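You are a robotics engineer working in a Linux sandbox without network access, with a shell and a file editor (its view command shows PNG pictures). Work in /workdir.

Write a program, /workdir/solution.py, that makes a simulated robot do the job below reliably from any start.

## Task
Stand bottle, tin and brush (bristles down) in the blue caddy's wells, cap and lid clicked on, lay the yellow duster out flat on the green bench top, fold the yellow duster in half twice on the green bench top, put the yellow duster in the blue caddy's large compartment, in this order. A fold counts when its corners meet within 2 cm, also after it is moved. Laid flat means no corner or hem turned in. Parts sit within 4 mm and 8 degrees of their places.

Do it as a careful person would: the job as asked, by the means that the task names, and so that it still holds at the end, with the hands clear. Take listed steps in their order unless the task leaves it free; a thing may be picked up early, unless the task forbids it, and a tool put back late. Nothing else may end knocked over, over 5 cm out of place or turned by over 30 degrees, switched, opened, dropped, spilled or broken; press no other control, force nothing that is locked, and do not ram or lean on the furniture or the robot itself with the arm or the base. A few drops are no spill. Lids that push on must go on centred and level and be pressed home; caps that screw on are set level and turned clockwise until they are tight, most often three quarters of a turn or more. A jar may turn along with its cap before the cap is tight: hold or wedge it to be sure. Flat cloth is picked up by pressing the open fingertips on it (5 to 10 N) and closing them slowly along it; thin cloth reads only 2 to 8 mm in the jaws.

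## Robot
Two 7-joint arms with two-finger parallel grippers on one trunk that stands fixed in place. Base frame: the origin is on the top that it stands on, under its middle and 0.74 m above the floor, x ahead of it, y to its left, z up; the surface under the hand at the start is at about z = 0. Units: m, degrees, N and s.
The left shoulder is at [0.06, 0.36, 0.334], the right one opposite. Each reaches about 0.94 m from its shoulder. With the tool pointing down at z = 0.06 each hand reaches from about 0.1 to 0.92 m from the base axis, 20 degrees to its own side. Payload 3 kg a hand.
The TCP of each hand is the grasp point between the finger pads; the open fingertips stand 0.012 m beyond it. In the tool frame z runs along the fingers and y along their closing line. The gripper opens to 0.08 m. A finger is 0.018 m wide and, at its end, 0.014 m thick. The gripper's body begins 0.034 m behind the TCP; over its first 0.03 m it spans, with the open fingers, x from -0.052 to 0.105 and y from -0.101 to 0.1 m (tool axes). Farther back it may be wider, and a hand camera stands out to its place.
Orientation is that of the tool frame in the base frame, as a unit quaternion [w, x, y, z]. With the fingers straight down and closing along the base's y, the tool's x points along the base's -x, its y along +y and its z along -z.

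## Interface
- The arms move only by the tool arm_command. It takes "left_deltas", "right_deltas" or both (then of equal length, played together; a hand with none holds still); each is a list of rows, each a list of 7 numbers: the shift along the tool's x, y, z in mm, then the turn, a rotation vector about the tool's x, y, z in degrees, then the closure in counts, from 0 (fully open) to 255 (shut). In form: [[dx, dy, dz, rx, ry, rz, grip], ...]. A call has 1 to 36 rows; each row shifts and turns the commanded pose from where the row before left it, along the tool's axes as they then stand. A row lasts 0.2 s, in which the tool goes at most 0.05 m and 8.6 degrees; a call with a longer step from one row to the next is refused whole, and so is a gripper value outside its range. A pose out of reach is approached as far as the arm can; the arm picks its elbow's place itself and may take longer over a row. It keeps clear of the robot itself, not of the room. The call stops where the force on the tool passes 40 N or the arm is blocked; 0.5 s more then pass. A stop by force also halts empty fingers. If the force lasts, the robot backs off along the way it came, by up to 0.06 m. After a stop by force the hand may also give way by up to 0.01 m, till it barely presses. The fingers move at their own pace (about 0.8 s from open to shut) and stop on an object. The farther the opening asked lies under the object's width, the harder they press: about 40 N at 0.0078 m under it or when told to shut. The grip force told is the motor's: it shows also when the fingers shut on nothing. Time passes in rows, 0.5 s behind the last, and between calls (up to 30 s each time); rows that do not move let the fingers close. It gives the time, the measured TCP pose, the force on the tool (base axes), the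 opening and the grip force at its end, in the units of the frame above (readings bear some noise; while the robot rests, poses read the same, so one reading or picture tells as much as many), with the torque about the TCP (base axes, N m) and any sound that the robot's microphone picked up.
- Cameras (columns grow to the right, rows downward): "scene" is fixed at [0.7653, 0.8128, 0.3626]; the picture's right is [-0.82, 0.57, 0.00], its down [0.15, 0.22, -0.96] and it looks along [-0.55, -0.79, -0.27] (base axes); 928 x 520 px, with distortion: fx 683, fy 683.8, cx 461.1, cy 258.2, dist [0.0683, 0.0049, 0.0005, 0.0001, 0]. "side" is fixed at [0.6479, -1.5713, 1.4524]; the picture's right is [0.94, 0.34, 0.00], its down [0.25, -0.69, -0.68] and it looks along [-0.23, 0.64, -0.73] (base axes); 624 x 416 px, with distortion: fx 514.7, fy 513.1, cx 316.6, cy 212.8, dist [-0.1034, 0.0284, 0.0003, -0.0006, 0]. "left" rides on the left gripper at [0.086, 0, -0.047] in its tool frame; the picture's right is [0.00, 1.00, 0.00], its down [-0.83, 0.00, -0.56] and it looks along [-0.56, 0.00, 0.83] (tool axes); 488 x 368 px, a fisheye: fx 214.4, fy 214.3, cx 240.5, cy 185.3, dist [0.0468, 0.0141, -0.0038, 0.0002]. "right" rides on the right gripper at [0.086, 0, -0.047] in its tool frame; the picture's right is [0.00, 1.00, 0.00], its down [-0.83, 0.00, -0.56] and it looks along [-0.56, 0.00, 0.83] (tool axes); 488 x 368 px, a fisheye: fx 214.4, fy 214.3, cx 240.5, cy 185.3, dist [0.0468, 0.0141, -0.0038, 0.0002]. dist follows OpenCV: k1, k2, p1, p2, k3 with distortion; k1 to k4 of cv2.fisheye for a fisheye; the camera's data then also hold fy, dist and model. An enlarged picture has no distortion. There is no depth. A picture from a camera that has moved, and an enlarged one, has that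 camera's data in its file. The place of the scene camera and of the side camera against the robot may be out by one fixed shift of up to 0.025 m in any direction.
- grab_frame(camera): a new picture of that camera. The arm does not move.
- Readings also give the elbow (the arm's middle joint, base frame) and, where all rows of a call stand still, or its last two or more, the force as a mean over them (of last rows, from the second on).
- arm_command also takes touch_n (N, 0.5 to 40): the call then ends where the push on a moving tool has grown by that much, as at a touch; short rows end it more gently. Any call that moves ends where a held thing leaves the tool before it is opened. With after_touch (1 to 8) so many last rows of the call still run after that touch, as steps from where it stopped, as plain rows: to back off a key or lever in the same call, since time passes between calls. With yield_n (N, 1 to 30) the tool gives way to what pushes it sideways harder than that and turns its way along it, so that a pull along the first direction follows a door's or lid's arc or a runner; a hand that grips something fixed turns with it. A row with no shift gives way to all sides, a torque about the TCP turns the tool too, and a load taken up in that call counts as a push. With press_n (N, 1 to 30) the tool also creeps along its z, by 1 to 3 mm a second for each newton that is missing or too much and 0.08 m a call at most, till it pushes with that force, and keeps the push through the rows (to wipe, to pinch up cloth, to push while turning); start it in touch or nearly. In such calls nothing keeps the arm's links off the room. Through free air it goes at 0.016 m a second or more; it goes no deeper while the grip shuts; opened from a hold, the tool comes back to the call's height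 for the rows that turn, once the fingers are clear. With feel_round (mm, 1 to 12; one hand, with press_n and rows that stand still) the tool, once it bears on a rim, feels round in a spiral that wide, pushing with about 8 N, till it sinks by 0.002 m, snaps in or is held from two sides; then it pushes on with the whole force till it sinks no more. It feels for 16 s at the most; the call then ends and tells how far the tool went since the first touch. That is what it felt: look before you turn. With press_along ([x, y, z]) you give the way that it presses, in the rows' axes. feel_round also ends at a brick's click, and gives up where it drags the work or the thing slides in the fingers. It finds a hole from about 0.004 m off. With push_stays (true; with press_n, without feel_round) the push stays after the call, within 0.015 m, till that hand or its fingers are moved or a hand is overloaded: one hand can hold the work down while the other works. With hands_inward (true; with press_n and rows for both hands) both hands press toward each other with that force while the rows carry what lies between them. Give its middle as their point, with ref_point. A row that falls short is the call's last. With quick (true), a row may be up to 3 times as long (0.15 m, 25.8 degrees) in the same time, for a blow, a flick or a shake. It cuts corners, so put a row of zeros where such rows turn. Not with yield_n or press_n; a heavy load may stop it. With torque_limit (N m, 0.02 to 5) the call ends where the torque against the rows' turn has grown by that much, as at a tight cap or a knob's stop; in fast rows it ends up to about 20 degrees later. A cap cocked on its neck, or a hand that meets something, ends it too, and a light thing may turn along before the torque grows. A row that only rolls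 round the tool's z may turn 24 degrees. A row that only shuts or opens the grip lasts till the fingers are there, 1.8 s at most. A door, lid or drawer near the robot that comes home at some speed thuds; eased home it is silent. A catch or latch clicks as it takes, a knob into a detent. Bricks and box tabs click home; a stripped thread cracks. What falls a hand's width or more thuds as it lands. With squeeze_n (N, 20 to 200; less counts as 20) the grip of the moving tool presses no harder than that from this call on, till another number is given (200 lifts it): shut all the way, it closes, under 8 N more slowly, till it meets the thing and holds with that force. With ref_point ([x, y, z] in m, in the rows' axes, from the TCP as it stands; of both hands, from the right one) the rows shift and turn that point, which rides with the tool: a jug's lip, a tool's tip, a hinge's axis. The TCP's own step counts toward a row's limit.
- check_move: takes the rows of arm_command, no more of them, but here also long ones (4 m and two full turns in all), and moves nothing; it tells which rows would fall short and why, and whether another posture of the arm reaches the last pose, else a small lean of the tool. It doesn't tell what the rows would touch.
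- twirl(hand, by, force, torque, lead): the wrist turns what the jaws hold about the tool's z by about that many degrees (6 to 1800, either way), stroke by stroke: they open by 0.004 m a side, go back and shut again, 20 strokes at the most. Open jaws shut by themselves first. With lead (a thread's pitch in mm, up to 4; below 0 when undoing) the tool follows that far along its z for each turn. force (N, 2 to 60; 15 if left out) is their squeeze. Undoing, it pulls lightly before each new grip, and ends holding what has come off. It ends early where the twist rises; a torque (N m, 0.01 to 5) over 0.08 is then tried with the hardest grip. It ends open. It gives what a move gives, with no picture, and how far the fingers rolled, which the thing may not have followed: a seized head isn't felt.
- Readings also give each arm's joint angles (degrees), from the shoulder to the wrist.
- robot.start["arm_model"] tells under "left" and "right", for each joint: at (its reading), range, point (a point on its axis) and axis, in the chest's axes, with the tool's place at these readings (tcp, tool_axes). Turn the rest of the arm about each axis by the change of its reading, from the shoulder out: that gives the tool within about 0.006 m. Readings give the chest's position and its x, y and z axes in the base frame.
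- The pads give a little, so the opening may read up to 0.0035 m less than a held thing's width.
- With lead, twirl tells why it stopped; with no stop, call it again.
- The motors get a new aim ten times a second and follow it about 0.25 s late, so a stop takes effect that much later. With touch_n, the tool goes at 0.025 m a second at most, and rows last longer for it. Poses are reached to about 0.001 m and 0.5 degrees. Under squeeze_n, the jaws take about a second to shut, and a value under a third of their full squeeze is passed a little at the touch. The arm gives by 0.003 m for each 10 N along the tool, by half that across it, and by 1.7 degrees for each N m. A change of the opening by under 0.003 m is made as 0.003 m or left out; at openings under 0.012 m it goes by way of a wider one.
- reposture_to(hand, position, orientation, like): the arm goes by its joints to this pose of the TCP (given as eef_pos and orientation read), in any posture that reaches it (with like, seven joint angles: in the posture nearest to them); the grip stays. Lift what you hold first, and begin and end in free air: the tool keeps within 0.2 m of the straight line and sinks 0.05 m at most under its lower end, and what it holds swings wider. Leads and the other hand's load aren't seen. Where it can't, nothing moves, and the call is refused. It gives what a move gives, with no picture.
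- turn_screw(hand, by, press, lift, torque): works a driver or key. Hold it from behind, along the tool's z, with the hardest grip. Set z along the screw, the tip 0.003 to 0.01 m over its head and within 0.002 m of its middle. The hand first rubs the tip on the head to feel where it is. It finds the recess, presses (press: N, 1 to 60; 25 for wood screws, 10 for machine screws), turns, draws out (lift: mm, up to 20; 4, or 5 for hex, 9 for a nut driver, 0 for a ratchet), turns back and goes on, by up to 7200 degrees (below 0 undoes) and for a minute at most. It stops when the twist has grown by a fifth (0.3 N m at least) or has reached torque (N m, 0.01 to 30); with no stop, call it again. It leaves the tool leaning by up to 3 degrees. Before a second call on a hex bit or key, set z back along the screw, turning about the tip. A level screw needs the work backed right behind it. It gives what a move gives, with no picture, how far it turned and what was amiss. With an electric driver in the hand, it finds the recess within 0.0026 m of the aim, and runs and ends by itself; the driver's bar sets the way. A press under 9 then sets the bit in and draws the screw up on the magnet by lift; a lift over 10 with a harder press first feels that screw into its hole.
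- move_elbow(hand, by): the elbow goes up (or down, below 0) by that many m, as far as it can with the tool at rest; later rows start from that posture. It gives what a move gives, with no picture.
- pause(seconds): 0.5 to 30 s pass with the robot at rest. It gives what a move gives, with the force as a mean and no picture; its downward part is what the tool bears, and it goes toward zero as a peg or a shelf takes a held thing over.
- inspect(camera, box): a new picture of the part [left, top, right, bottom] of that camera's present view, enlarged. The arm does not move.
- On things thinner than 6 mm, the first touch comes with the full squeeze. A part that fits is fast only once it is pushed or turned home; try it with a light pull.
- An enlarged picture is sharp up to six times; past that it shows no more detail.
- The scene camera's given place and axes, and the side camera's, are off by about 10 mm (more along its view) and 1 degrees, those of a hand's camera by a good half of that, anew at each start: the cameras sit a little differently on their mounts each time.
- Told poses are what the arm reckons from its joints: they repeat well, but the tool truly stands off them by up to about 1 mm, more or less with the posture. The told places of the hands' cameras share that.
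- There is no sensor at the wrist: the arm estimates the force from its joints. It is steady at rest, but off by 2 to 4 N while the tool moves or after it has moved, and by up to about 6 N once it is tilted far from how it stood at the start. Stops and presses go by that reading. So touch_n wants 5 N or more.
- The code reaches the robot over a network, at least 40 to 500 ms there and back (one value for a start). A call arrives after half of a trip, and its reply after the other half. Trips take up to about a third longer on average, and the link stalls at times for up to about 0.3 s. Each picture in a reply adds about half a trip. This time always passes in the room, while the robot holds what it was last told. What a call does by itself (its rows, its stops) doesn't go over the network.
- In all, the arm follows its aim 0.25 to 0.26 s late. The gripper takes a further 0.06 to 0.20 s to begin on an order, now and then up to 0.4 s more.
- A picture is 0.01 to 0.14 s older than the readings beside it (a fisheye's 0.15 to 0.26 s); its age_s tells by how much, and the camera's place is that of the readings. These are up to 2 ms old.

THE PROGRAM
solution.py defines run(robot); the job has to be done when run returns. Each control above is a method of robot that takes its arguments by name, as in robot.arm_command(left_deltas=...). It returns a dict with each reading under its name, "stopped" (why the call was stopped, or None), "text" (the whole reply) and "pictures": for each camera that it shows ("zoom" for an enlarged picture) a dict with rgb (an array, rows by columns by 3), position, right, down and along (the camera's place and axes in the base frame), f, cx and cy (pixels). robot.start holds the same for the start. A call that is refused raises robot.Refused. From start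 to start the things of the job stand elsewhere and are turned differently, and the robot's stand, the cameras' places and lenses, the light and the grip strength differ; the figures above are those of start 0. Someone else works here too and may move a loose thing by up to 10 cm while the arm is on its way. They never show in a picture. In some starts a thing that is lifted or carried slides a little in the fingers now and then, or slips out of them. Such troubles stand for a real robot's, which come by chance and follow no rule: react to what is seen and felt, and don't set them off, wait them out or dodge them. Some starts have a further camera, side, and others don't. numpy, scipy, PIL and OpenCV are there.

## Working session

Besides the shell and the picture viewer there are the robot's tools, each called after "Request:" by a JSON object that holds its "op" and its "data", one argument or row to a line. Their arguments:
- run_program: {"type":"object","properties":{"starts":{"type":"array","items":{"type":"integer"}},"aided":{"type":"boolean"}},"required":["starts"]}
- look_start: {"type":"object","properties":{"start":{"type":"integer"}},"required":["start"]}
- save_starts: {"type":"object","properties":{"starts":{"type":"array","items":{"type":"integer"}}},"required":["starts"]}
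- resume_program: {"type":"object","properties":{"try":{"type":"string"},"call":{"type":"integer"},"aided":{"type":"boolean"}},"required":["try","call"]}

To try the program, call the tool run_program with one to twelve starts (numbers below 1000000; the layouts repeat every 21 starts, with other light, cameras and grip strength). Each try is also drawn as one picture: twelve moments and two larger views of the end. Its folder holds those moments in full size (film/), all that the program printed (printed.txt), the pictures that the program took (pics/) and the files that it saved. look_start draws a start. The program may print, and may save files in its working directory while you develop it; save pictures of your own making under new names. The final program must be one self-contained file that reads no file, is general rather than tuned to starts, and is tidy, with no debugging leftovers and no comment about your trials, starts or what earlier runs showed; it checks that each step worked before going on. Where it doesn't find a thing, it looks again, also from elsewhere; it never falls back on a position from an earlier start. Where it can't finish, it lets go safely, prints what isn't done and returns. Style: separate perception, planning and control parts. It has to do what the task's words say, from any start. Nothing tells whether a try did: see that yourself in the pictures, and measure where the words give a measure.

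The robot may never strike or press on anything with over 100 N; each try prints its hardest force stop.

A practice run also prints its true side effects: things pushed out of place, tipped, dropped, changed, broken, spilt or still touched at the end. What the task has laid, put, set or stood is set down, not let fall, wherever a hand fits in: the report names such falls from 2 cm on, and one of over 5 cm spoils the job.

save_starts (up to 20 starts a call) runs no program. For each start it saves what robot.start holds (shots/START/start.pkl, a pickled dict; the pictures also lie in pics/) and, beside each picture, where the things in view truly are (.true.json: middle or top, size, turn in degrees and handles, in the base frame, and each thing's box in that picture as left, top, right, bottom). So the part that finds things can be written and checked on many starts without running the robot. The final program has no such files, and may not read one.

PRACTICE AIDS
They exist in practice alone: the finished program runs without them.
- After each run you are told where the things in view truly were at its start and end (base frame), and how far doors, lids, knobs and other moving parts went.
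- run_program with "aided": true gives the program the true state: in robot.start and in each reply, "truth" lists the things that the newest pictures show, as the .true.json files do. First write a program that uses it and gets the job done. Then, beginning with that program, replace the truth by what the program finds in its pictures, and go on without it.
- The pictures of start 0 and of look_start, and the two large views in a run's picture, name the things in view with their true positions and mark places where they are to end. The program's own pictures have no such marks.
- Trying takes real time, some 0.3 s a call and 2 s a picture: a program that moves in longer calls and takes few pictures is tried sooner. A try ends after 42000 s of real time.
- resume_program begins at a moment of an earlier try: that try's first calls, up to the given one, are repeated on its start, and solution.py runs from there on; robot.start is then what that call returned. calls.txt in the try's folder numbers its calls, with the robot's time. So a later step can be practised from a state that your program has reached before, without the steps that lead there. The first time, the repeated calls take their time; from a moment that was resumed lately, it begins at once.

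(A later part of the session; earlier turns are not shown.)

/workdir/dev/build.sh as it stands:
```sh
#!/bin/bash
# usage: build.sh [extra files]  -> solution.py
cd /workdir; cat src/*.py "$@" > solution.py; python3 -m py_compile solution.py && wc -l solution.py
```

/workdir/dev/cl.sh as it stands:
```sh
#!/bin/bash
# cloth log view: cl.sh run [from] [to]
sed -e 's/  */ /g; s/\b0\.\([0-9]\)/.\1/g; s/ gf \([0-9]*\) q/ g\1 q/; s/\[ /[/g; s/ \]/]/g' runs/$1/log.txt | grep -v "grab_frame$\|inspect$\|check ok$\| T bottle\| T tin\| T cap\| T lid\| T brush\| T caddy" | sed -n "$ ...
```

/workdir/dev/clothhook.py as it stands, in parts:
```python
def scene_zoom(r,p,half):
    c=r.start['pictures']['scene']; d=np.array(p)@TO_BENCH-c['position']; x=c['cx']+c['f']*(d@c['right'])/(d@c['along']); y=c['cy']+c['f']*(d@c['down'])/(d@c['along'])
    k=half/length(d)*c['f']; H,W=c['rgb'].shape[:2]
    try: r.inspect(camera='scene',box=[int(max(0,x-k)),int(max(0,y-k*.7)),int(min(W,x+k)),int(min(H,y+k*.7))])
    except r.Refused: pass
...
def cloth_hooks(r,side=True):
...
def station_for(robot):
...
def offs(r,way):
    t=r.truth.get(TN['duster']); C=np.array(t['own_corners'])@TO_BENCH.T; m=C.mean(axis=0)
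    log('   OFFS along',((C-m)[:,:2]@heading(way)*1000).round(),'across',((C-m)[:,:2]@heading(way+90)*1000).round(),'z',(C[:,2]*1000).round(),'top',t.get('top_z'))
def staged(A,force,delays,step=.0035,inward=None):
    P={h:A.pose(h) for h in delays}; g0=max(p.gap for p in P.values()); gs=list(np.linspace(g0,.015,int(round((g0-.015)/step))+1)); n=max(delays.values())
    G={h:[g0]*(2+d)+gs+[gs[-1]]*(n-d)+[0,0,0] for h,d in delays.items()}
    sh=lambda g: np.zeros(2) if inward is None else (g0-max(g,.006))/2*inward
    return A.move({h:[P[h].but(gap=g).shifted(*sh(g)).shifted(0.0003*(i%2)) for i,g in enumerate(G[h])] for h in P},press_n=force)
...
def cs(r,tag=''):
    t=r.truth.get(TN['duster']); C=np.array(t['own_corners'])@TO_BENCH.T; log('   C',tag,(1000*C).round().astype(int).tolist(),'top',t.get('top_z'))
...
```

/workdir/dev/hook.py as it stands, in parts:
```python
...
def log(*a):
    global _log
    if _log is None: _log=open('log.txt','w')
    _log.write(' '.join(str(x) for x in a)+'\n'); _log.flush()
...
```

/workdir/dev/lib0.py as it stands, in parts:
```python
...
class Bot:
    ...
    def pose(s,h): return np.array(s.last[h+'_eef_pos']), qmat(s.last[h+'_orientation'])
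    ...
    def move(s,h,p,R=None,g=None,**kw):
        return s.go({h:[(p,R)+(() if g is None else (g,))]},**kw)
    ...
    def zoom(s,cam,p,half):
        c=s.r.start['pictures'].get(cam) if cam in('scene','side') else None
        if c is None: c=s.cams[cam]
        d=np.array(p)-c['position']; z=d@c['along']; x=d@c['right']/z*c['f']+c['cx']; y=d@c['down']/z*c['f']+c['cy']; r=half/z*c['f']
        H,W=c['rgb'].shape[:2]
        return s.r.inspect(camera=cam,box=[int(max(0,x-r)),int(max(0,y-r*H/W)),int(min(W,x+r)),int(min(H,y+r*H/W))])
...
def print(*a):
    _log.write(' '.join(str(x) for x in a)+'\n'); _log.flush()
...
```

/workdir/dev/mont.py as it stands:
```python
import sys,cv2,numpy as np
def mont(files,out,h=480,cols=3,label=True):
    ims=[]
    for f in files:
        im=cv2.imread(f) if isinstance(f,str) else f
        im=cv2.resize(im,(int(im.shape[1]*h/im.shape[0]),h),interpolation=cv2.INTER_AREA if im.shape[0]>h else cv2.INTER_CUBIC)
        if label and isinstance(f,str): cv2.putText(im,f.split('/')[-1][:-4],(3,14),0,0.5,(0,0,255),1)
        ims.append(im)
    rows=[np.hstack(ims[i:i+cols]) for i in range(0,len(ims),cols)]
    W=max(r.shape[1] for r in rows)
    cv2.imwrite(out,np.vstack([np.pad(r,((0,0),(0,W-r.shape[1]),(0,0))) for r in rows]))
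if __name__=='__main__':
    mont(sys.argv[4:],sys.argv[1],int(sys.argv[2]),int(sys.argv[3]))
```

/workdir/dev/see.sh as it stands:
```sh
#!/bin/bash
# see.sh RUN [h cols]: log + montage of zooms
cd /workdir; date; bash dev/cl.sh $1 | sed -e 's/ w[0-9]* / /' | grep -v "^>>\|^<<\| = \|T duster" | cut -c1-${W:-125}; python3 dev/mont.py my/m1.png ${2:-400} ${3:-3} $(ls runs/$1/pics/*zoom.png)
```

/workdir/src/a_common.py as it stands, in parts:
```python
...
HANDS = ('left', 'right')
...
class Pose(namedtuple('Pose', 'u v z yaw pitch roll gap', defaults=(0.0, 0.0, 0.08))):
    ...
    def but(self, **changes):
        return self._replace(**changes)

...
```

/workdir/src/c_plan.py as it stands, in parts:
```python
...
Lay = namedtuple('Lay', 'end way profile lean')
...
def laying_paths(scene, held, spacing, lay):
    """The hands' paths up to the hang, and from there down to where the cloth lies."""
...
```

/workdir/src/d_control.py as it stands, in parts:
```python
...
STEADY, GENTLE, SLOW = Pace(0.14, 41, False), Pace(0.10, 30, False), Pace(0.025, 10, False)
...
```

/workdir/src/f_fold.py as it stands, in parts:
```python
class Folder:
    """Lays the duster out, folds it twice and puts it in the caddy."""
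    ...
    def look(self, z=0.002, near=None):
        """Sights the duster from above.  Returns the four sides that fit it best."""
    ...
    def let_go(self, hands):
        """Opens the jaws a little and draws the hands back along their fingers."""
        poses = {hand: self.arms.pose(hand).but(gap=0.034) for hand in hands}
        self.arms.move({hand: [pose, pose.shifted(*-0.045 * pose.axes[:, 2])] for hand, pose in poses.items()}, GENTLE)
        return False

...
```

```bash
cd /workdir; cat dev/x35.py dev/x36.py dev/x39.py; tail -5 runs/045_start8/calls.txt
```

```text
def run(robot):
    try:
        r,st=station_for(robot); cloth_hooks(r,False); f=Folder(st); A=f.arms
        q=f.look(.004,f.lays.spot+(0,.05)); C=q.corners
        along=unit(C[1]-C[0]+C[2]-C[3]); ac=left_of(along)
        a,b=C[0]+.032*ac,C[3]-.012*ac; ta,tb=C[1]+.032*ac,C[2]-.012*ac
        g=share_out(f.scene,pinch_at(a+.0125*along,ac,.055,.005),pinch_at(b+.0125*along,-ac,.055,.005)); log(fmt(g))
        A.move(f.approach(g),FAST,rest=1); A.move(g,GENTLE)
        sweep_pinch(A,HANDS,along,10); f.eye.zoom(A.pose('right').point,.05)
        P={h:A.pose(h) for h in HANDS}; T={'right':ta-.035*along,'left':tb-.035*along}
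        arc=[(.02,.03),(.11,.06),(.29,.095),(.5,.112),(.72,.095),(.9,.055),(1,.023)]
        path={h:[p.shifted(*s*(T[h]-p.point[:2])).but(z=z+p.z-.015) for s,z in arc] for h,p in P.items()}
        A.move({h:p[:4] for h,p in path.items()},GENTLE); scene_zoom(r,[.34,.32,.05],.17)
        A.move({h:p[4:6] for h,p in path.items()},GENTLE); f.eye.look()
        A.move({h:p[6:] for h,p in path.items()},GENTLE); scene_zoom(r,[.39,.32,.02],.13); f.eye.zoom(A.pose('right').point,.08)
        P={h:A.pose(h) for h in HANDS}
        A.move({h:[p.shifted(*g/2*along).but(gap=g) for g in (.015,.03,.045,.06)] for h,p in P.items()},GENTLE); f.eye.zoom(A.pose('right').point,.08)
        A.move({h:A.pose(h).but(z=.07) for h in HANDS},GENTLE); f.eye.zoom(A.pose('right').point-[0,0,.05],.08)
        q=f.look(.009); scene_zoom(r,[.39,.32,.01],.13)
    except Exception: log(traceback.format_exc()); print('crash')
def run(robot):
    try:
        r,st=station_for(robot); cloth_hooks(r,False); f=Folder(st); A=f.arms
        q=f.look(.004,f.lays.spot+(0,.05))
        g=strip_grips(f.scene,f.outline,side_toward(q,-90),0.0); log(fmt(g))
        A.move(f.approach(g),FAST,rest=1); A.move(g,GENTLE)
        staged(A,12,{'left':0,'right':4}); f.eye.zoom(A.pose('right').point,.05)
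        lay=f.lays.second_fold
        up,down=laying_paths(f.scene,{h:A.pose(h) for h in HANDS},None,lay)
        A.move(up,STEADY,rest=2); f.eye.zoom(A.pose('right').point-[0,0,.07],.1); offs(r,45)
        A.move(down,GENTLE); f.eye.zoom(A.pose('right').point-[.04,.04,.02],.1); offs(r,45)
        f.let_go(HANDS); f.eye.zoom(np.append(lay.end-.05,.01),.1); offs(r,45)
        q=f.look(.006,lay.end-.05); offs(r,45); scene_zoom(r,[*(lay.end-.05),.01],.13)
        c=side_toward(q,45); g=bundle_grip(f.scene,f.outline,c); log(fmt(g))
        A.move(f.approach(g),FAST,rest=1); A.move(g,GENTLE); f.eye.zoom(A.pose('right').point,.09)
        staged(A,8,{'right':0},.005,left_of(unit(c[1]-c[0]))); f.eye.zoom(A.pose('right').point,.09); offs(r,45)
        lay=f.lays.stowing
        up,down=laying_paths(f.scene,{'right':A.pose('right')},0.0,lay)
        A.move(up,STEADY,rest=2); scene_zoom(r,A.pose('right').point-[0,0,.07],.13); offs(r,0)
        A.move(down,GENTLE); f.eye.zoom(A.pose('right').point-[.05,0,.02],.1); offs(r,0)
        f.let_go(['right']); q=f.look(.01,lay.end-(.06,0)); offs(r,0); scene_zoom(r,[.62,.28,.01],.15)
    except Exception: log(traceback.format_exc()); print('crash')
def topple(A,hands,way,push=.035):
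    P={h:A.pose(h) for h in hands}; w=heading(way)
    return A.move({h:[p.shifted(*g/2*w).but(gap=g) for g in (.02,.04,.06,.08)]+[p.shifted(*(.04+push)*w).but(gap=.08),p.shifted(*(.04+push)*w,.06).but(gap=.08)] for h,p in P.items()},GENTLE)
def rehang(f,r,q,end,prof):
        A=f.arms; i=np.argmax(q.corners@heading(45)); tip=q.corners[i]; inw=unit(middle_of(f.outline)-tip)
        g=share_out(f.scene,pinch_at(tip+.015*inw,left_of(inw),.05,.012)); log(fmt(g))
        A.move(f.approach(g),FAST,rest=1); A.move(g,GENTLE); f.eye.zoom(A.pose('right').point,.06)
        staged(A,8,{'right':0},.007,inw); A.move({'right':A.pose('right').but(gap=0.0)},rest=2); f.eye.zoom(A.pose('right').point,.06); offs(r,45)
        lay=Lay(np.array(end),45,prof,0)
        up,down=laying_paths(f.scene,{'right':A.pose('right')},0.0,lay)
        A.move(up,STEADY,rest=3); scene_zoom(r,A.pose('right').point-[0,0,.10],.17); f.eye.zoom(A.pose('right').point-[0,0,.1],.11); offs(r,45)
        A.move(down,GENTLE); offs(r,45)
        topple(A,['right'],45,.02); mid=lay.end-.06
        q=f.look(.006,mid); offs(r,45); scene_zoom(r,[*mid,.01],.14); return q
def run(robot):
    try:
        r,st=station_for(robot); cloth_hooks(r,False); f=Folder(st); A=f.arms
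        q=f.look(.008,np.array([.33,.32]))
        q=rehang(f,r,q,(.38,.33),((.22,.24),(.21,.2),(.16,.165),(.115,.16),(0,.03)))
        q=rehang(f,r,q,(.68,.34),((.19,.24),(.18,.2),(.14,.17),(.115,.165),(0,.04)))
    except Exception: log(traceback.format_exc()); print('crash')
63 134.4 s arm_command
64 134.9 s grab_frame
65 135.8 s inspect
66 138.7 s arm_command
67 139.3 s inspect
```

```bash
cd /workdir; cat > dev/x46.py <<'EOF'
def run(robot):
    try:
        r,st=station_for(robot); cloth_hooks(r,False); f=Folder(st); A=f.arms
        A.aim['left']=A.pose('left').but(yaw=-90); A.aim['right']=A.pose('right').but(yaw=90)
        g={'right':A.pose('right').but(v=.250,z=.0167,gap=.045),'left':A.pose('left').but(z=.018,gap=.045)}
        A.move({h:[p.but(z=.06),p] for h,p in g.items()},GENTLE)
        staged(A,8,{'left':0,'right':0},.005); f.eye.zoom(A.pose('right').point,.05); cs(r)
        lay=Lay(f.lays.spot+(.04,.08),45,((.19,.17),(.18,.13),(.13,.09),(.05,.046),(0,.04)),35)
        up,down=laying_paths(f.scene,{h:A.pose(h) for h in HANDS},None,lay)
        A.move(up,STEADY,rest=2); f.eye.zoom(A.pose('right').point-[0,0,.07],.1); offs(r,45); scene_zoom(r,A.pose('right').point-[0.05,-.05,.07],.13)
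        A.move(down,GENTLE); f.eye.zoom(A.pose('right').point-[.04,.04,.02],.1); offs(r,45)
        f.let_go(HANDS); f.eye.zoom(np.append(lay.end-.05,.01),.1); offs(r,45)
        q=f.look(.006,lay.end-.05); offs(r,45); scene_zoom(r,[*(lay.end-.05),.01],.13)
    except Exception: log(traceback.format_exc()); print('crash')
EOF
bash dev/build.sh dev/hook.py dev/clothhook.py dev/x46.py
```

```text
1520 solution.py
```

Request:
{"op": "resume_program", "data": {
  "try": "045_start8",
  "call": 66,
  "aided": true
}}

```text
start 8: the program ran to its end; ended at 176 s after 15 calls; force stops 0; side effects: none; picture: runs/046_start8/film.png
truly, at the start (base frame, m): spray bottle middle [0.05, 0.149, 0.051], turned 134.0 degrees; polish tin middle [0.136, 0.182, 0.025], turned 134.0 degrees; grille brush middle [0.241, 0.283, 0.025], turned 134.0 degrees; teal cap middle [0.106, 0.105, 0.02], turned 134.0 degrees; red lid middle [0.194, 0.238, 0.014], turned 134.0 degrees; yellow duster middle [0.354, -0.015, 0.019], its own corners [[0.332, -0.123, 0.001], [0.287, -0.022, 0.001], [0.302, -0.011, 0.013], [0.46, -0.025, 0.001]], 25% lying open; green bench top top [0.247, -0.177, 0.0], turned 135.0 degrees; blue caddy's large compartment top [0.636, -0.24, 0.004], turned 135.0 degrees; blue caddy middle [0.608, -0.269, 0.013], turned 135.0 degrees; care kit board middle [0.157, 0.203, 0.004], turned 134.0 degrees; side rail middle [0.476, -0.167, -0.172], turned -45.0 degrees
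truly, at the end (base frame, m): spray bottle middle [0.05, 0.149, 0.051], turned 134.0 degrees; polish tin middle [0.136, 0.182, 0.025], turned 134.0 degrees; grille brush middle [0.241, 0.283, 0.025], turned 134.0 degrees; teal cap middle [0.106, 0.105, 0.02], turned 134.0 degrees; red lid middle [0.194, 0.238, 0.014], turned 134.0 degrees; yellow duster middle [0.415, 0.04, 0.01], its own corners [[0.445, 0.003, 0.001], [0.436, 0.021, 0.002], [0.326, 0.054, 0.001], [0.316, 0.038, 0.012]], 25% lying open; green bench top top [0.247, -0.177, 0.0], turned 135.0 degrees; blue caddy's large compartment top [0.636, -0.24, 0.004], turned 135.0 degrees; care kit board middle [0.157, 0.203, 0.004], turned 134.0 degrees
truly, parts that move: brown postal box left front ear turns from 90 (shut) to 0 (open) degrees: -0 at the start, -0 to -0 on the way, -0 at the end
```

```bash
cd /workdir; bash dev/see.sh 046_start8 400 4
```

```text
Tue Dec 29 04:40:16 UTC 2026
 #1 t140.6 l [.3219 .3921 .0175] [-88.7 .2 .1] F [0. 0. 1.] gap .0451 g0 q [8 37 24 124 -35 25 -74]
 #1 t140.6 r [.324 .2505 .0167] [91.1 5.2 .2] F [1. 0. 1.] gap .0445 g0 q [44 26 -2 138 0 20 -4]
 #2 t150.3 l [.3227 .3918 .0143] [-88.8 -.2 -.4] F [-1. 0. 9.] gap .0048 g4 q [7 37 24 124 -35 25 -74]
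 #2 t150.3 r [.3248 .251 .0145] [91.1 4.7 .2] F [-1. 3. 6.] gap .0053 g3 q [43 27 -2 138 0 19 -4]
 C [[455, 243, 2], [450, 265, 3], [188, 273, 2], [198, 245, 13]] top .026
 #4 t153.6 l [.2962 .3705 .0943] [-81.5 .4 -.3] F [1. -0. 0.] gap .0022 g28 q [-20 33 54 132 -47 37 -57]
 #4 t153.6 r [.3169 .2318 .0947] [98.4 4.7 .2] F [0. 2. -1.] gap .0 g22 q [43 12 -1 145 -2 28 -9]
 STOP stopped in row 5 (right hand): the held thing left the tool; the commanded pose is now the measured 
 OFFS along [91. 95. -86. -99.] across [-82. -59. 84. 58.] z [3. 3. 3. 12.] top .094
 #7 t161.2 l [.3089 .3912 .0405] [-44.9 -.1 34.8] F [1. 1. 0.] gap .0022 g28 q [-24 67 61 103 -38 76 -35]
 #7 t161.2 r [.4116 .2897 .04] [134.9 5. -35.1] F [-3. 0. 1.] gap .0 g22 q [26 40 2 105 11 69 -70]
 OFFS along [64. 55. -55. -65.] across [-26. -8. 25. 9.] z [2. 2. 1. 12.] top .04
 #9 t164.3 l [.3268 .4091 .077] [-44.9 -.1 34.8] F [2. 1. -0.] gap .0342 g0 q [-25 70 67 98 -40 83 -34]
 #9 t164.3 r [.4272 .3106 .0773] [135. 4.8 -35.] F [0. 0. -2.] gap .0339 g0 q [26 39 2 100 10 75 -70]
 OFFS along [64. 55. -55. -65.] across [-26. -8. 25. 9.] z [1. 2. 1. 12.] top .03
 #11 t167.7 l [.0998 .5407 .2191] [-35. -.1 .1] F [-0. 2. 0.] gap .0795 g0 q [-99 54 106 150 -58 67 -31]
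 #11 t167.7 r [.2656 .3367 .3255] [133.5 19.7 .1] F [-0. 0. -1.] gap .0801 g0 q [46 10 7 104 -13 82 -32]
 #12 t173.0 swing l [.0996 .5401 .2199] [-35.2 -0. -.2] F [0. 2. -0.] gap .0795 g0 q [2 -16 5 155 2 41 -75]
 PAIRS 01:20/20 02:129/129 03:134/134 12:115/115 13:121/122 23:19/22 open .25
 QUAD [[.196, .25], [.335, .246], [.316, .4], [.178, .374]] sides [139. 155. 140. 125.] dent 11 skew -9
 OFFS along [64. 55. -55. -65.] across [-26. -8. 25. 9.] z [1. 2. 1. 12.] top .03
```

View /workdir/my/m1.png

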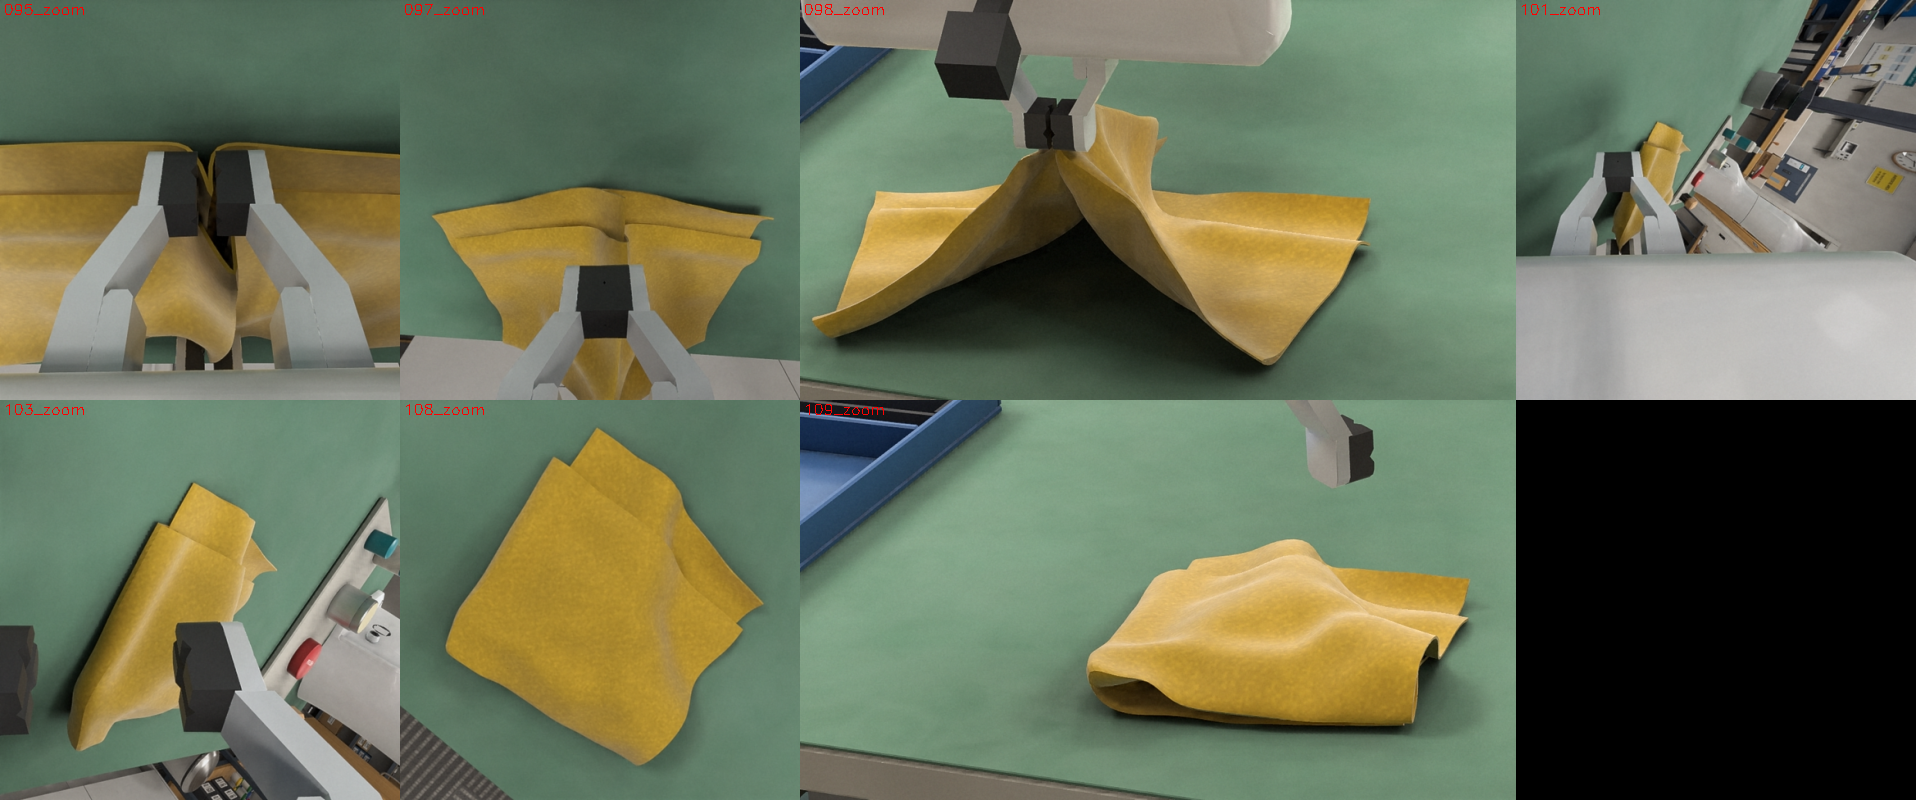

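```bash
cd /workdir; sed -i "s|staged(A,8,{'left':0,'right':0},.005); f.eye|staged(A,8,{'left':0,'right':0},.005); A.move({h:A.pose(h).but(gap=0.0).shifted(dz=.001) for h in HANDS},rest=2); f.eye|" dev/x46.py; bash dev/build.sh dev/hook.py dev/clothhook.py dev/x46.py; ls runs | tail -3
```

```text
1520 solution.py
044_start8
045_start8
046_start8
```

Request:
{"op": "resume_program", "data": {
  "try": "045_start8",
  "call": 66,
  "aided": true
}}

```text
start 8: the program ran to its end; ended at 177 s after 16 calls; force stops 0; side effects: none; picture: runs/047_start8/film.png
truly, at the start (base frame, m): spray bottle middle [0.05, 0.149, 0.051], turned 134.0 degrees; polish tin middle [0.136, 0.182, 0.025], turned 134.0 degrees; grille brush middle [0.241, 0.283, 0.025], turned 134.0 degrees; teal cap middle [0.106, 0.105, 0.02], turned 134.0 degrees; red lid middle [0.194, 0.238, 0.014], turned 134.0 degrees; yellow duster middle [0.354, -0.015, 0.019], its own corners [[0.332, -0.123, 0.001], [0.287, -0.022, 0.001], [0.302, -0.011, 0.013], [0.46, -0.025, 0.001]], 25% lying open; green bench top top [0.247, -0.177, 0.0], turned 135.0 degrees; blue caddy's large compartment top [0.636, -0.24, 0.004], turned 135.0 degrees; blue caddy middle [0.608, -0.269, 0.013], turned 135.0 degrees; care kit board middle [0.157, 0.203, 0.004], turned 134.0 degrees; side rail middle [0.476, -0.167, -0.172], turned -45.0 degrees
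truly, at the end (base frame, m): spray bottle middle [0.05, 0.149, 0.051], turned 134.0 degrees; polish tin middle [0.136, 0.182, 0.025], turned 134.0 degrees; grille brush middle [0.241, 0.283, 0.025], turned 134.0 degrees; teal cap middle [0.106, 0.105, 0.02], turned 134.0 degrees; red lid middle [0.194, 0.238, 0.014], turned 134.0 degrees; yellow duster middle [0.415, 0.042, 0.01], its own corners [[0.45, 0.025, 0.001], [0.437, 0.037, 0.003], [0.323, 0.061, 0.002], [0.309, 0.039, 0.012]], 26% lying open; green bench top top [0.247, -0.177, 0.0], turned 135.0 degrees; blue caddy's large compartment top [0.636, -0.24, 0.004], turned 135.0 degrees; care kit board middle [0.157, 0.203, 0.004], turned 134.0 degrees
truly, parts that move: brown postal box left front ear turns from 90 (shut) to 0 (open) degrees: -0 at the start, -0 to -0 on the way, -0 at the end
```

```bash
cd /workdir; bash dev/see.sh $(ls runs | tail -1) 400 4
```

```text
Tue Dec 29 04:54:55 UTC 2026
 #1 t140.6 l [.3219 .3921 .0175] [-88.7 .2 .1] F [0. 0. 1.] gap .0451 g0 q [8 37 24 124 -35 25 -74]
 #1 t140.6 r [.324 .2505 .0167] [91.1 5.2 .2] F [1. 0. 1.] gap .0445 g0 q [44 26 -2 138 0 20 -4]
 #2 t150.3 l [.3227 .3918 .0143] [-88.8 -.2 -.4] F [-1. 0. 9.] gap .0048 g4 q [7 37 24 124 -35 25 -74]
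 #2 t150.3 r [.3248 .251 .0145] [91.1 4.7 .2] F [-1. 3. 6.] gap .0053 g3 q [43 27 -2 138 0 19 -4]
 #3 t151.9 l [.3226 .3917 .0144] [-88.8 -0. -.4] F [-0. 1. 7.] gap .0048 g4 q [7 37 24 124 -35 25 -74]
 #3 t151.9 r [.3246 .2511 .0145] [91. 4.7 .2] F [1. 2. 7.] gap .0053 g3 q [44 27 -2 138 0 19 -4]
 C [[455, 243, 2], [450, 265, 3], [188, 273, 2], [198, 245, 13]] top .026
 #5 t155.3 l [.2927 .3688 .0996] [-80.6 .2 -.2] F [-0. 1. -0.] gap .0022 g28 q [-21 32 55 132 -46 37 -57]
 #5 t155.3 r [.3167 .2289 .0992] [99.5 5. .1] F [0. 2. -2.] gap .0 g22 q [43 10 0 145 -2 29 -10]
 STOP stopped in row 5 (right hand): the held thing left the tool; the commanded pose is now the measured 
 OFFS along [90. 93. -85. -98.] across [-79. -55. 79. 53.] z [3. 4. 3. 12.] top .1
 #8 t162.8 l [.3091 .3917 .04] [-44.8 .2 34.9] F [1. 1. 0.] gap .0022 g28 q [-24 69 62 102 -40 77 -35]
 #8 t162.8 r [.4106 .289 .0399] [135.1 4.9 -35.3] F [-2. 2. -2.] gap .0 g22 q [27 40 1 105 11 69 -70]
 OFFS along [70. 57. -57. -71.] across [-15. -4. 20. -2.] z [1. 3. 2. 12.] top .042
 #10 t165.9 l [.3265 .4097 .0772] [-44.8 .2 34.9] F [1. -1. -0.] gap .0342 g0 q [-26 73 69 97 -43 85 -33]
 #10 t165.9 r [.4267 .3094 .0768] [135. 4.8 -35.] F [-0. -0. -2.] gap .0339 g0 q [27 39 1 100 11 75 -70]
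 OFFS along [70. 57. -57. -71.] across [-15. -4. 20. -2.] z [1. 3. 2. 12.] top .03
 #12 t169.2 l [.1001 .5399 .2193] [-35.2 0. -0.] F [1. 1. -1.] gap .0795 g0 q [-97 59 105 149 -61 70 -29]
 #12 t169.2 r [.266 .3381 .3264] [133.4 19.8 0.] F [-0. -0. -2.] gap .0801 g0 q [47 10 6 104 -13 82 -32]
 #13 t174.2 swing l [.0998 .5402 .22] [-35. -.3 0.] F [-0. -0. -0.] gap .0795 g0 q [2 -16 5 155 3 41 -75]
 PAIRS 01:18/18 02:132/132 03:142/142 12:116/117 13:128/128 23:26/28 open .26
 QUAD [[.19, .246], [.333, .243], [.318, .399], [.194, .399]] sides [143. 157. 125. 153.] dent 11 skew -10
 OFFS along [70. 57. -57. -71.] across [-15. -4. 20. -2.] z [1. 3. 2. 12.] top .03
```

View /workdir/my/m1.png

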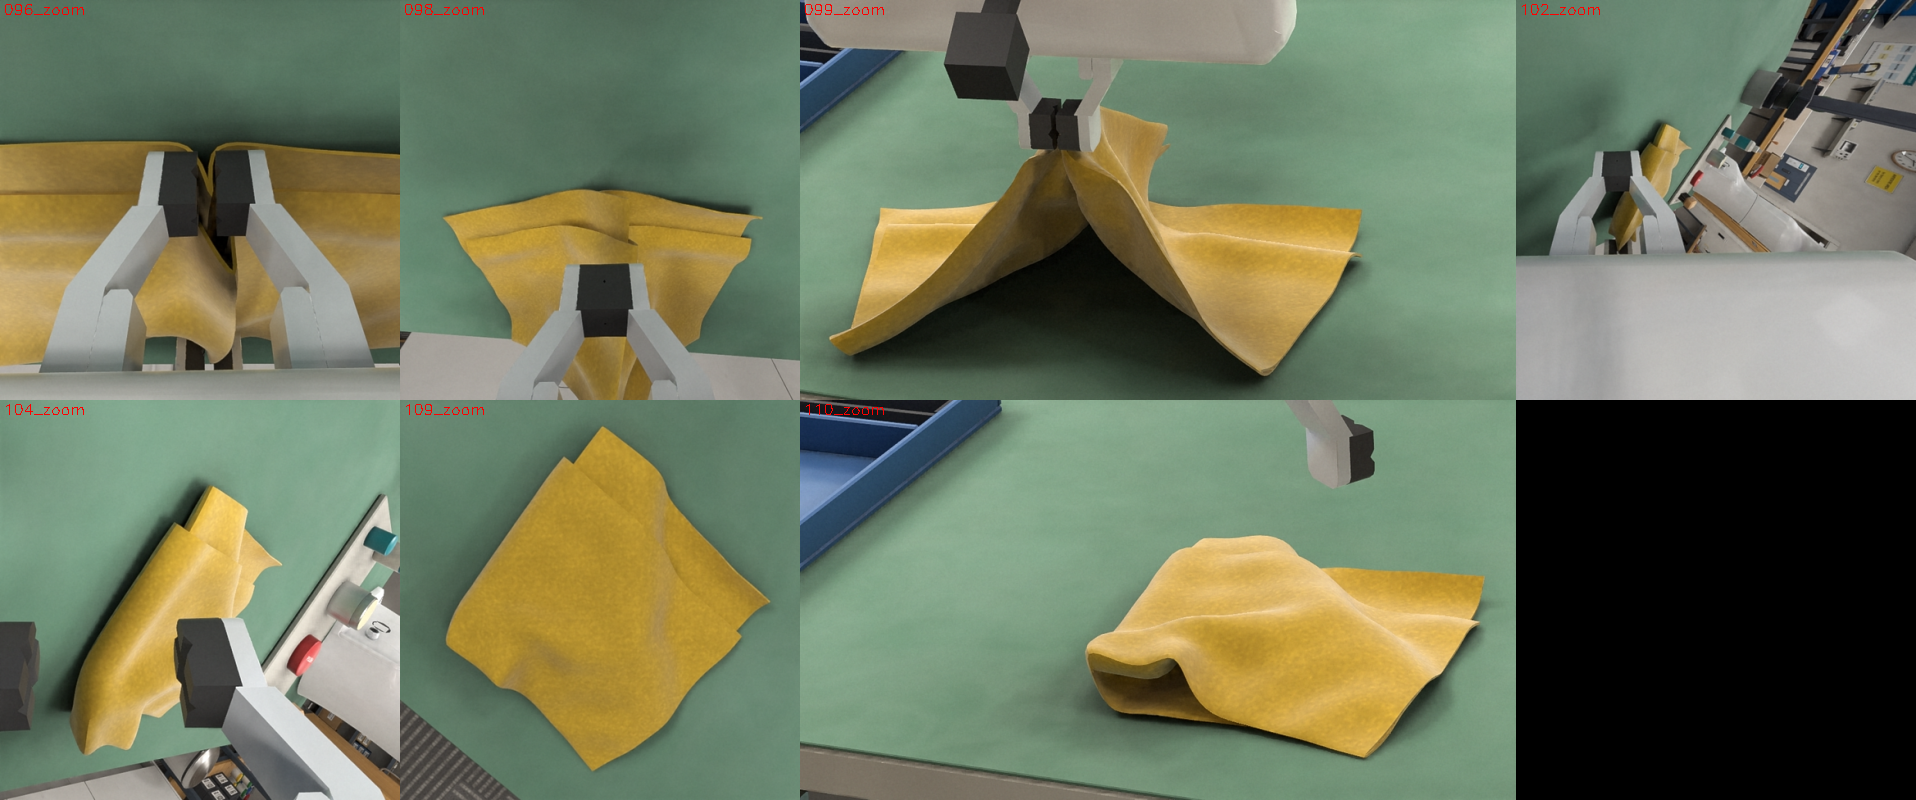

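```bash
cd /workdir; bash dev/cl.sh 045_start8 | grep -v "T duster" | cut -c1-140 | sed -n 1,40p; echo; bash dev/cl.sh 036_start8 | grep -v "T duster" | cut -c1-140 | sed -n 1,50p
```

```text
 #1 t107.3 w11 l [.1006 .54 .2201] [-35.2 .1 -.2] F [-1. -0. -0.] gap .0801 g0 q [-13 -17 21 154 9 42 -80]
 #1 t107.3 w11 r [.2762 .3082 .326] [132.2 20. -.2] F [-1. 2. -2.] gap .0801 g0 q [52 6 -1 111 -11 81 -32]
 PAIRS 01:292/292 02:418/418 03:296/296 12:294/294 13:414/414 23:294/294 open .99
 QUAD [[.179, .148], [.47, .147], [.475, .436], [.181, .436]] sides [292. 289. 294. 289.] dent 4 skew 4
 C [[477, 436, 1], [471, 144, 1], [177, 146, 1], [181, 440, 1]] top .009
{right:(.4531, .2804, .0160, 179.5197, 0, .0000, .0400), left:(.1999, .2826, .0167, -.4803, 5, .0000, .0400)}
 #4 t111.5 w21 l [.1996 .2823 .0595] [-.3 5.3 .2] F [-1. -0. 0.] gap .04 g0 q [0 20 41 148 -33 25 25]
 #4 t111.5 w21 r [.4537 .2807 .0601] [179.7 .1 .1] F [1. -0. -1.] gap .04 g0 q [26 24 2 133 -2 23 -106]
 = reach [] True
 #6 t114.0 w29 l [.1997 .2826 .0167] [-.4 4.9 .1] F [-1. 0. -1.] gap .04 g0 q [8 27 30 145 -43 21 33]
 #6 t114.0 w29 r [.4537 .281 .0164] [179.2 0. -0.] F [-0. -0. -0.] gap .04 g0 q [26 31 1 131 -3 18 -105]
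 #7 t118.5 w73 l [.2004 .2828 .0143] [-.4 4.4 -0.] F [-3. 1. 12.] gap .0148 g0 q [9 28 29 145 -44 20 33]
 #7 t118.5 w73 r [.4538 .2815 .0142] [179.4 .3 .2] F [3. 1. 6.] gap .0137 g1 q [26 31 1 131 -3 17 -105]
 #8 t120.3 w88 l [.2 .2828 .0144] [-.5 5. -.1] F [-2. -1. 7.] gap .0025 g28 q [9 28 30 145 -43 21 33]
 #8 t120.3 w88 r [.4538 .2816 .0142] [179.4 .3 .2] F [1. 1. 6.] gap .0028 g8 q [26 31 1 131 -3 17 -105]
 = take [] True
 #9 t125.0 w119 l [.1896 .1952 .173] [-.3 4.6 25.1] F [0. 0. 0.] gap .0025 g28 q [-2 -7 55 150 45 46 -29]
 #9 t125.0 w119 r [.448 .1956 .1729] [179.9 .3 -25.3] F [-3. 2. -2.] gap .0028 g8 q [24 8 3 131 -9 65 -102]
 #10 t129.1 w149 l [.1901 .3849 .0267] [.2 5.2 25.] F [1. 1. 1.] gap .0025 g27 q [-9 27 33 143 13 29 -36]
 #10 t129.1 w149 r [.4471 .3849 .027] [-179.4 -.2 -25.] F [-2. -0. -1.] gap .0028 g7 q [30 50 3 86 -9 68 -98]
 #11 t131.3 w159 l [.1942 .4045 .0678] [.3 5.2 25.] F [0. 1. 0.] gap .0344 g0 q [-12 21 35 142 15 37 -37]
 #11 t131.3 w159 r [.4473 .4042 .0686] [-179.5 -0. -25.] F [-2. 1. -3.] gap .0339 g0 q [30 49 4 81 -8 74 -98]
 #12 t134.4 w164 l [.1001 .54 .2204] [-35.2 .3 .2] F [-1. 0. -1.] gap .0801 g0 q [-20 -18 28 154 12 43 -82]
 #12 t134.4 w164 r [.2755 .3582 .3254] [132.3 20. -.1] F [1. 1. -2.] gap .0795 g0 q [47 14 5 99 -13 84 -32]
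 PAIRS 01:18/18 02:306/306 03:296/296 12:297/297 13:289/289 23:25/27 open .53
 QUAD [[.177, .242], [.474, .25], [.472, .396], [.173, .397]] sides [296. 147. 298. 155.] dent 8 skew -2
 C [[475, 247, 2], [467, 263, 4], [170, 266, 2], [179, 243, 12]] top .016
near far [.3228 .2425] [.3203 .3951] [.327 .245] [.3182 .2645]
{right:(.3229, .2405, .0167, 90.9571, 5, .0000, .0450), left:(.3203, .3911, .0180, -89.0429, 0, .0000, .0450)}
 #15 t138.7 w174 l [.3217 .3912 .0608] [-88.7 .2 -.1] F [0. 0. 0.] gap .0451 g0 q [4 31 28 127 -30 29 -77]
 #15 t138.7 w174 r [.3246 .2404 .0597] [91. 5.2 .2] F [-0. 1. -1.] gap .0445 g0 q [44 18 -2 142 0 25 -4]

 #1 t141.8 w8 l [.0997 .5395 .2201] [-34.9 -0. -.3] F [0. 0. -0.] gap .0798 g0 q [-20 -18 28 155 13 42 -82]
 #1 t141.8 w8 r [.2768 .3592 .3254] [132.6 20. -.1] F [1. -2. -1.] gap .0801 g0 q [49 14 2 99 -12 84 -33]
 PAIRS 01:7/8 02:300/300 03:297/297 12:296/296 13:293/294 23:5/5 open .5
 QUAD [[.17, .249], [.464, .25], [.473, .391], [.17, .394]] sides [294. 142. 303. 145.] dent 4 skew 6
{right:(.3189, .2655, .0170, 90.1015, 0, .0000, .0660), left:(.3187, .3802, .0170, -89.8985, 0, .0000, .0660)}
 #4 t146.0 w18 l [.3193 .3796 .0611] [-90.2 -.1 -.1] F [-1. -0. -1.] gap .0658 g0 q [3 31 30 128 -31 29 -78]
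 #4 t146.0 w18 r [.3193 .264 .0601] [90. .1 -0.] F [-2. 1. -0.] gap .0661 g0 q [46 20 -4 141 4 19 -6]
 #5 t147.7 w25 l [.3183 .3799 .0163] [-89.8 -.2 -.2] F [0. 1. -0.] gap .0658 g0 q [7 37 25 125 -36 25 -74]
 #5 t147.7 w25 r [.3183 .2663 .0172] [90.2 .1 -0.] F [-1. 1. 0.] gap .0661 g0 q [46 27 -2 139 4 14 -6]
 #6 t162.5 w133 l [.3205 .3806 .0144] [-89.4 0. -.3] F [-1. -0. 13.] gap .0056 g4 q [8 37 24 125 -36 25 -73]
 #6 t162.5 w133 r [.3181 .2681 .0149] [90.4 -.2 .2] F [-0. 3. 11.] gap .0067 g3 q [46 28 -2 138 4 14 -6]
 #8 t168.2 w188 l [.1869 .2501 .1662] [-45.3 0. 35.1] F [4. -2. 0.] gap .0036 g27 q [-39 36 80 138 -11 62 -35]
 #8 t168.2 w188 r [.2702 .1681 .1661] [134.7 -.4 -35.4] F [-5. 5. 1.] gap .0039 g28 q [39 4 0 141 24 66 -66]
 OFFS along [12. 11. -15. -9.] across [10. -2. -7. 1.] z [20. 36. 45. 41.] top .179
 #10 t173.7 w240 l [.309 .3712 .0393] [-45.3 0. 35.1] F [2. -0. -0.] gap .0036 g28 q [-29 84 73 102 -55 86 -25]
 #10 t173.7 w240 r [.3916 .2899 .039] [135.2 -.3 -34.8] F [-3. 3. 1.] gap .0039 g28 q [33 38 -4 109 21 66 -75]
 OFFS along [9. 5. -9. -5.] across [11. -2. -6. -2.] z [8. 7. 9. 5.] top .052
 #12 t176.8 w267 l [.327 .3895 .0761] [-45.3 0. 35.1] F [1. -0. -0.] gap .0336 g0 q [-28 84 77 97 -53 91 -26]
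 #12 t176.8 w267 r [.4099 .3075 .0767] [134.9 -.1 -34.8] F [-0. 2. -1.] gap .0339 g0 q [32 36 -5 104 19 72 -74]
 OFFS along [10. 6. -9. -6.] across [11. -2. -6. -2.] z [8. 6. 10. 5.] top .026
 #14 t180.1 w275 l [.0996 .54 .2197] [-34.7 0. .2] F [-0. -0. -1.] gap .0801 g0 q [-92 75 104 148 -70 84 -23]
 #14 t180.1 w275 r [.2535 .3265 .3259] [134.7 20.2 .1] F [0. 0. -3.] gap .0795 g0 q [55 9 -1 106 -12 82 -33]
 #15 t184.7 w283 swing l [.0998 .54 .2205] [-35. -.2 -.1] F [0. 1. -0.] gap .0801 g0 q [2 -16 6 155 2 41 -75]
 PAIRS 01:14/14 02:25/26 03:21/21 12:16/16 13:12/12 23:5/7 open .26
 QUAD [[.211, .29], [.315, .189], [.423, .29], [.319, .397]] sides [145. 148. 148. 152.] dent 7 skew 3
 OFFS along [10. 6. -9. -6.] across [11. -2. -6. -2.] z [8. 6. 10. 5.] top .026
{right:(.3722, .3250, .0210, 134.1731, 0, .0000, .0500)}
 #19 t189.7 w296 r [.3716 .3253 .0597] [134. -.2 -0.] F [-0. -0. 2.] gap .0496 g0 q [43 27 -5 128 6 25 -56]
 #20 t191.3 w300 r [.3722 .3258 .0215] [134. -.2 -0.] F [-1. 1. -1.] gap .0496 g0 q [42 32 -4 126 6 21 -56]
 #22 t195.7 w333 r [.358 .3118 .0156] [134. -0. .2] F [3. 4. 7.] gap .0053 g5 q [43 32 -4 129 6 19 -55]
 OFFS along [8. 5. -7. -7.] across [11. -2. -6. -2.] z [7. 7. 12. 6.] top .029
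 #24 t200.8 w377 r [.5111 .2775 .1809] [90.3 -.1 -37.8] F [0. 3. -0.] gap .0031 g28 q [21 22 -10 114 36 73 -54]
 OFFS along [-7. 24. -9. -8.] across [3. 6. -6. -3.] z [40. 48. 61. 59.] top .192
 #26 t205.2 w419 r [.6805 .2775 .0426] [90.3 -.1 -38.3] F [-1. 1. 1.] gap .0031 g28 q [9 54 -12 81 36 80 -64]
 OFFS along [-16. 12. 1. 3.] across [7. -6. -2. 1.] z [5. 10. 12. 11.] top .053
 #28 t208.3 w447 r [.7089 .278 .078] [90.3 -0. -38.2] F [-2. -1. 0.] gap .0342 g0 q [6 54 -12 74 34 86 -62]
 #29 t210.9 w454 l [.0996 .5409 .2193] [-35. -.1 -.1] F [-0. 1. -0.] gap .0801 g0 q [2 -16 6 155 2 41 -75]
 #29 t210.9 w454 r [.61 .343 .326] [101.5 20.2 -.1] F [-1. 0. -2.] gap .0798 g0 q [35 28 -21 80 -3 89 -40]
 #30 t212.4 w457 swing r [.6089 .342 .3258] [101.5 20.2 -.1] F [-1. 1. -2.] gap .0798 g0 q [31 27 -15 80 -6 89 -39]
 PAIRS 01:31/31 02:21/22 03:21/22 12:10/11 13:10/10 23:3/3 open .27
 QUAD [[.55, .22], [.712, .228], [.683, .372], [.547, .35]] sides [163. 147. 138. 131.] dent 15 skew -2
 OFFS along [-16. 11. 2. 3.] across [8. -6. -2. 1.] z [5. 9. 13. 12.] top .027
```

```bash
cd /workdir; sed -i "s|staged(A,8,{'left':0,'right':0},.005); A.move({h:A.pose(h).but(gap=0.0).shifted(dz=.001) for h in HANDS},rest=2); f.eye|A.pinch(HANDS,7); f.eye|" dev/x46.py; bash dev/build.sh dev/hook.py dev/clothhook.py dev/x46.py
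```

```text
1520 solution.py
```

Request:
{"op": "resume_program", "data": {
  "try": "045_start8",
  "call": 66,
  "aided": true
}}

```text
start 8: the program ran to its end; ended at 176 s after 16 calls; force stops 0; side effects: none; picture: runs/048_start8/film.png
truly, at the start (base frame, m): spray bottle middle [0.05, 0.149, 0.051], turned 134.0 degrees; polish tin middle [0.136, 0.182, 0.025], turned 134.0 degrees; grille brush middle [0.241, 0.283, 0.025], turned 134.0 degrees; teal cap middle [0.106, 0.105, 0.02], turned 134.0 degrees; red lid middle [0.194, 0.238, 0.014], turned 134.0 degrees; yellow duster middle [0.354, -0.015, 0.019], its own corners [[0.332, -0.123, 0.001], [0.287, -0.022, 0.001], [0.302, -0.011, 0.013], [0.46, -0.025, 0.001]], 25% lying open; green bench top top [0.247, -0.177, 0.0], turned 135.0 degrees; blue caddy's large compartment top [0.636, -0.24, 0.004], turned 135.0 degrees; blue caddy middle [0.608, -0.269, 0.013], turned 135.0 degrees; care kit board middle [0.157, 0.203, 0.004], turned 134.0 degrees; side rail middle [0.476, -0.167, -0.172], turned -45.0 degrees
truly, at the end (base frame, m): spray bottle middle [0.05, 0.149, 0.051], turned 134.0 degrees; polish tin middle [0.136, 0.182, 0.025], turned 134.0 degrees; grille brush middle [0.241, 0.283, 0.025], turned 134.0 degrees; teal cap middle [0.106, 0.105, 0.02], turned 134.0 degrees; red lid middle [0.194, 0.238, 0.014], turned 134.0 degrees; yellow duster middle [0.432, -0.012, 0.006], its own corners [[0.367, -0.101, 0.002], [0.385, -0.08, 0.001], [0.341, -0.05, 0.001], [0.354, -0.085, 0.014]], 30% lying open; green bench top top [0.247, -0.177, 0.0], turned 135.0 degrees; blue caddy's large compartment top [0.636, -0.24, 0.004], turned 135.0 degrees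; care kit board middle [0.157, 0.203, 0.004], turned 134.0 degrees
truly, parts that move: brown postal box left front ear turns from 90 (shut) to 0 (open) degrees: -0 at the start, -0 to -0 on the way, -0 at the end
```

```bash
cd /workdir; bash dev/see.sh $(ls runs | tail -1) 400 4
```

```text
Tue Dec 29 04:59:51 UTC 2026
 #1 t140.6 l [.3219 .3921 .0175] [-88.7 .2 .1] F [0. 0. 1.] gap .0451 g0 q [8 37 24 124 -35 25 -74]
 #1 t140.6 r [.324 .2505 .0167] [91.1 5.2 .2] F [1. 0. 1.] gap .0445 g0 q [44 26 -2 138 0 20 -4]
 #2 t148.3 l [.3224 .3915 .0144] [-88.9 0. -.3] F [-0. 1. 7.] gap .0134 g2 q [8 37 24 124 -35 25 -74]
 #2 t148.3 r [.3244 .2509 .0146] [91. 4.9 .2] F [2. 1. 7.] gap .0129 g1 q [44 27 -2 138 0 20 -4]
 #3 t150.2 l [.3227 .3914 .0145] [-88.9 0. -.5] F [-0. 0. 4.] gap .0028 g8 q [8 37 24 124 -35 25 -74]
 #3 t150.2 r [.3245 .2507 .0146] [91.1 4.9 .3] F [-0. 2. 5.] gap .0025 g29 q [44 27 -2 138 0 19 -4]
 C [[456, 243, 2], [450, 265, 3], [186, 274, 3], [195, 245, 12]] top .026
 #5 t156.0 l [.1742 .2569 .1691] [-44.4 .8 35.1] F [1. 3. 0.] gap .0025 g7 q [-42 30 82 140 -6 62 -39]
 #5 t156.0 r [.2761 .1551 .1685] [134.8 4.9 -34.8] F [-1. 3. -0.] gap .0025 g28 q [40 3 1 141 19 68 -63]
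 OFFS along [11. 15. -17. -9.] across [-23. -4. 33. -5.] z [23. 35. 19. 28.] top .172
 #8 t161.8 l [.3098 .3903 .0388] [-45. -.2 35.1] F [1. 1. -0.] gap .0025 g7 q [-27 75 67 102 -46 80 -31]
 #8 t161.8 r [.4099 .2889 .0385] [135. 4.9 -35.3] F [-2. -0. -0.] gap .0025 g28 q [32 40 -4 105 15 70 -73]
 OFFS along [5. 23. -21. -8.] across [-22. -1. 29. -6.] z [1. 1. 1. 14.] top .04
 #10 t164.8 l [.328 .4076 .0764] [-44.9 -.1 35.] F [1. 1. -1.] gap .0336 g0 q [-28 79 74 96 -49 89 -30]
 #10 t164.8 r [.4257 .3093 .076] [135. 4.9 -35.2] F [-1. 1. -0.] gap .0344 g0 q [31 39 -4 100 14 76 -72]
 OFFS along [5. 23. -21. -8.] across [-22. -1. 29. -6.] z [2. 1. 1. 14.] top .023
 #12 t168.1 l [.0995 .5427 .2184] [-35.3 -.3 0.] F [-0. 0. 0.] gap .0798 g0 q [-95 68 104 148 -67 78 -26]
 #12 t168.1 r [.2657 .3382 .3263] [133.6 19.9 -.2] F [-2. 1. -1.] gap .0801 g0 q [53 11 -1 104 -11 82 -33]
 #13 t173.1 swing l [.0998 .5395 .2201] [-34.9 0. -0.] F [0. 2. -0.] gap .0798 g0 q [2 -16 6 155 2 41 -74]
 PAIRS 01:28/28 02:57/57 03:21/24 12:53/53 13:31/34 23:37/40 open .3
 QUAD [[.311, .189], [.421, .289], [.313, .401], [.204, .305]] sides [148. 156. 146. 158.] dent 14 skew -6
 OFFS along [5. 23. -21. -8.] across [-22. -1. 29. -6.] z [2. 1. 1. 14.] top .023
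```

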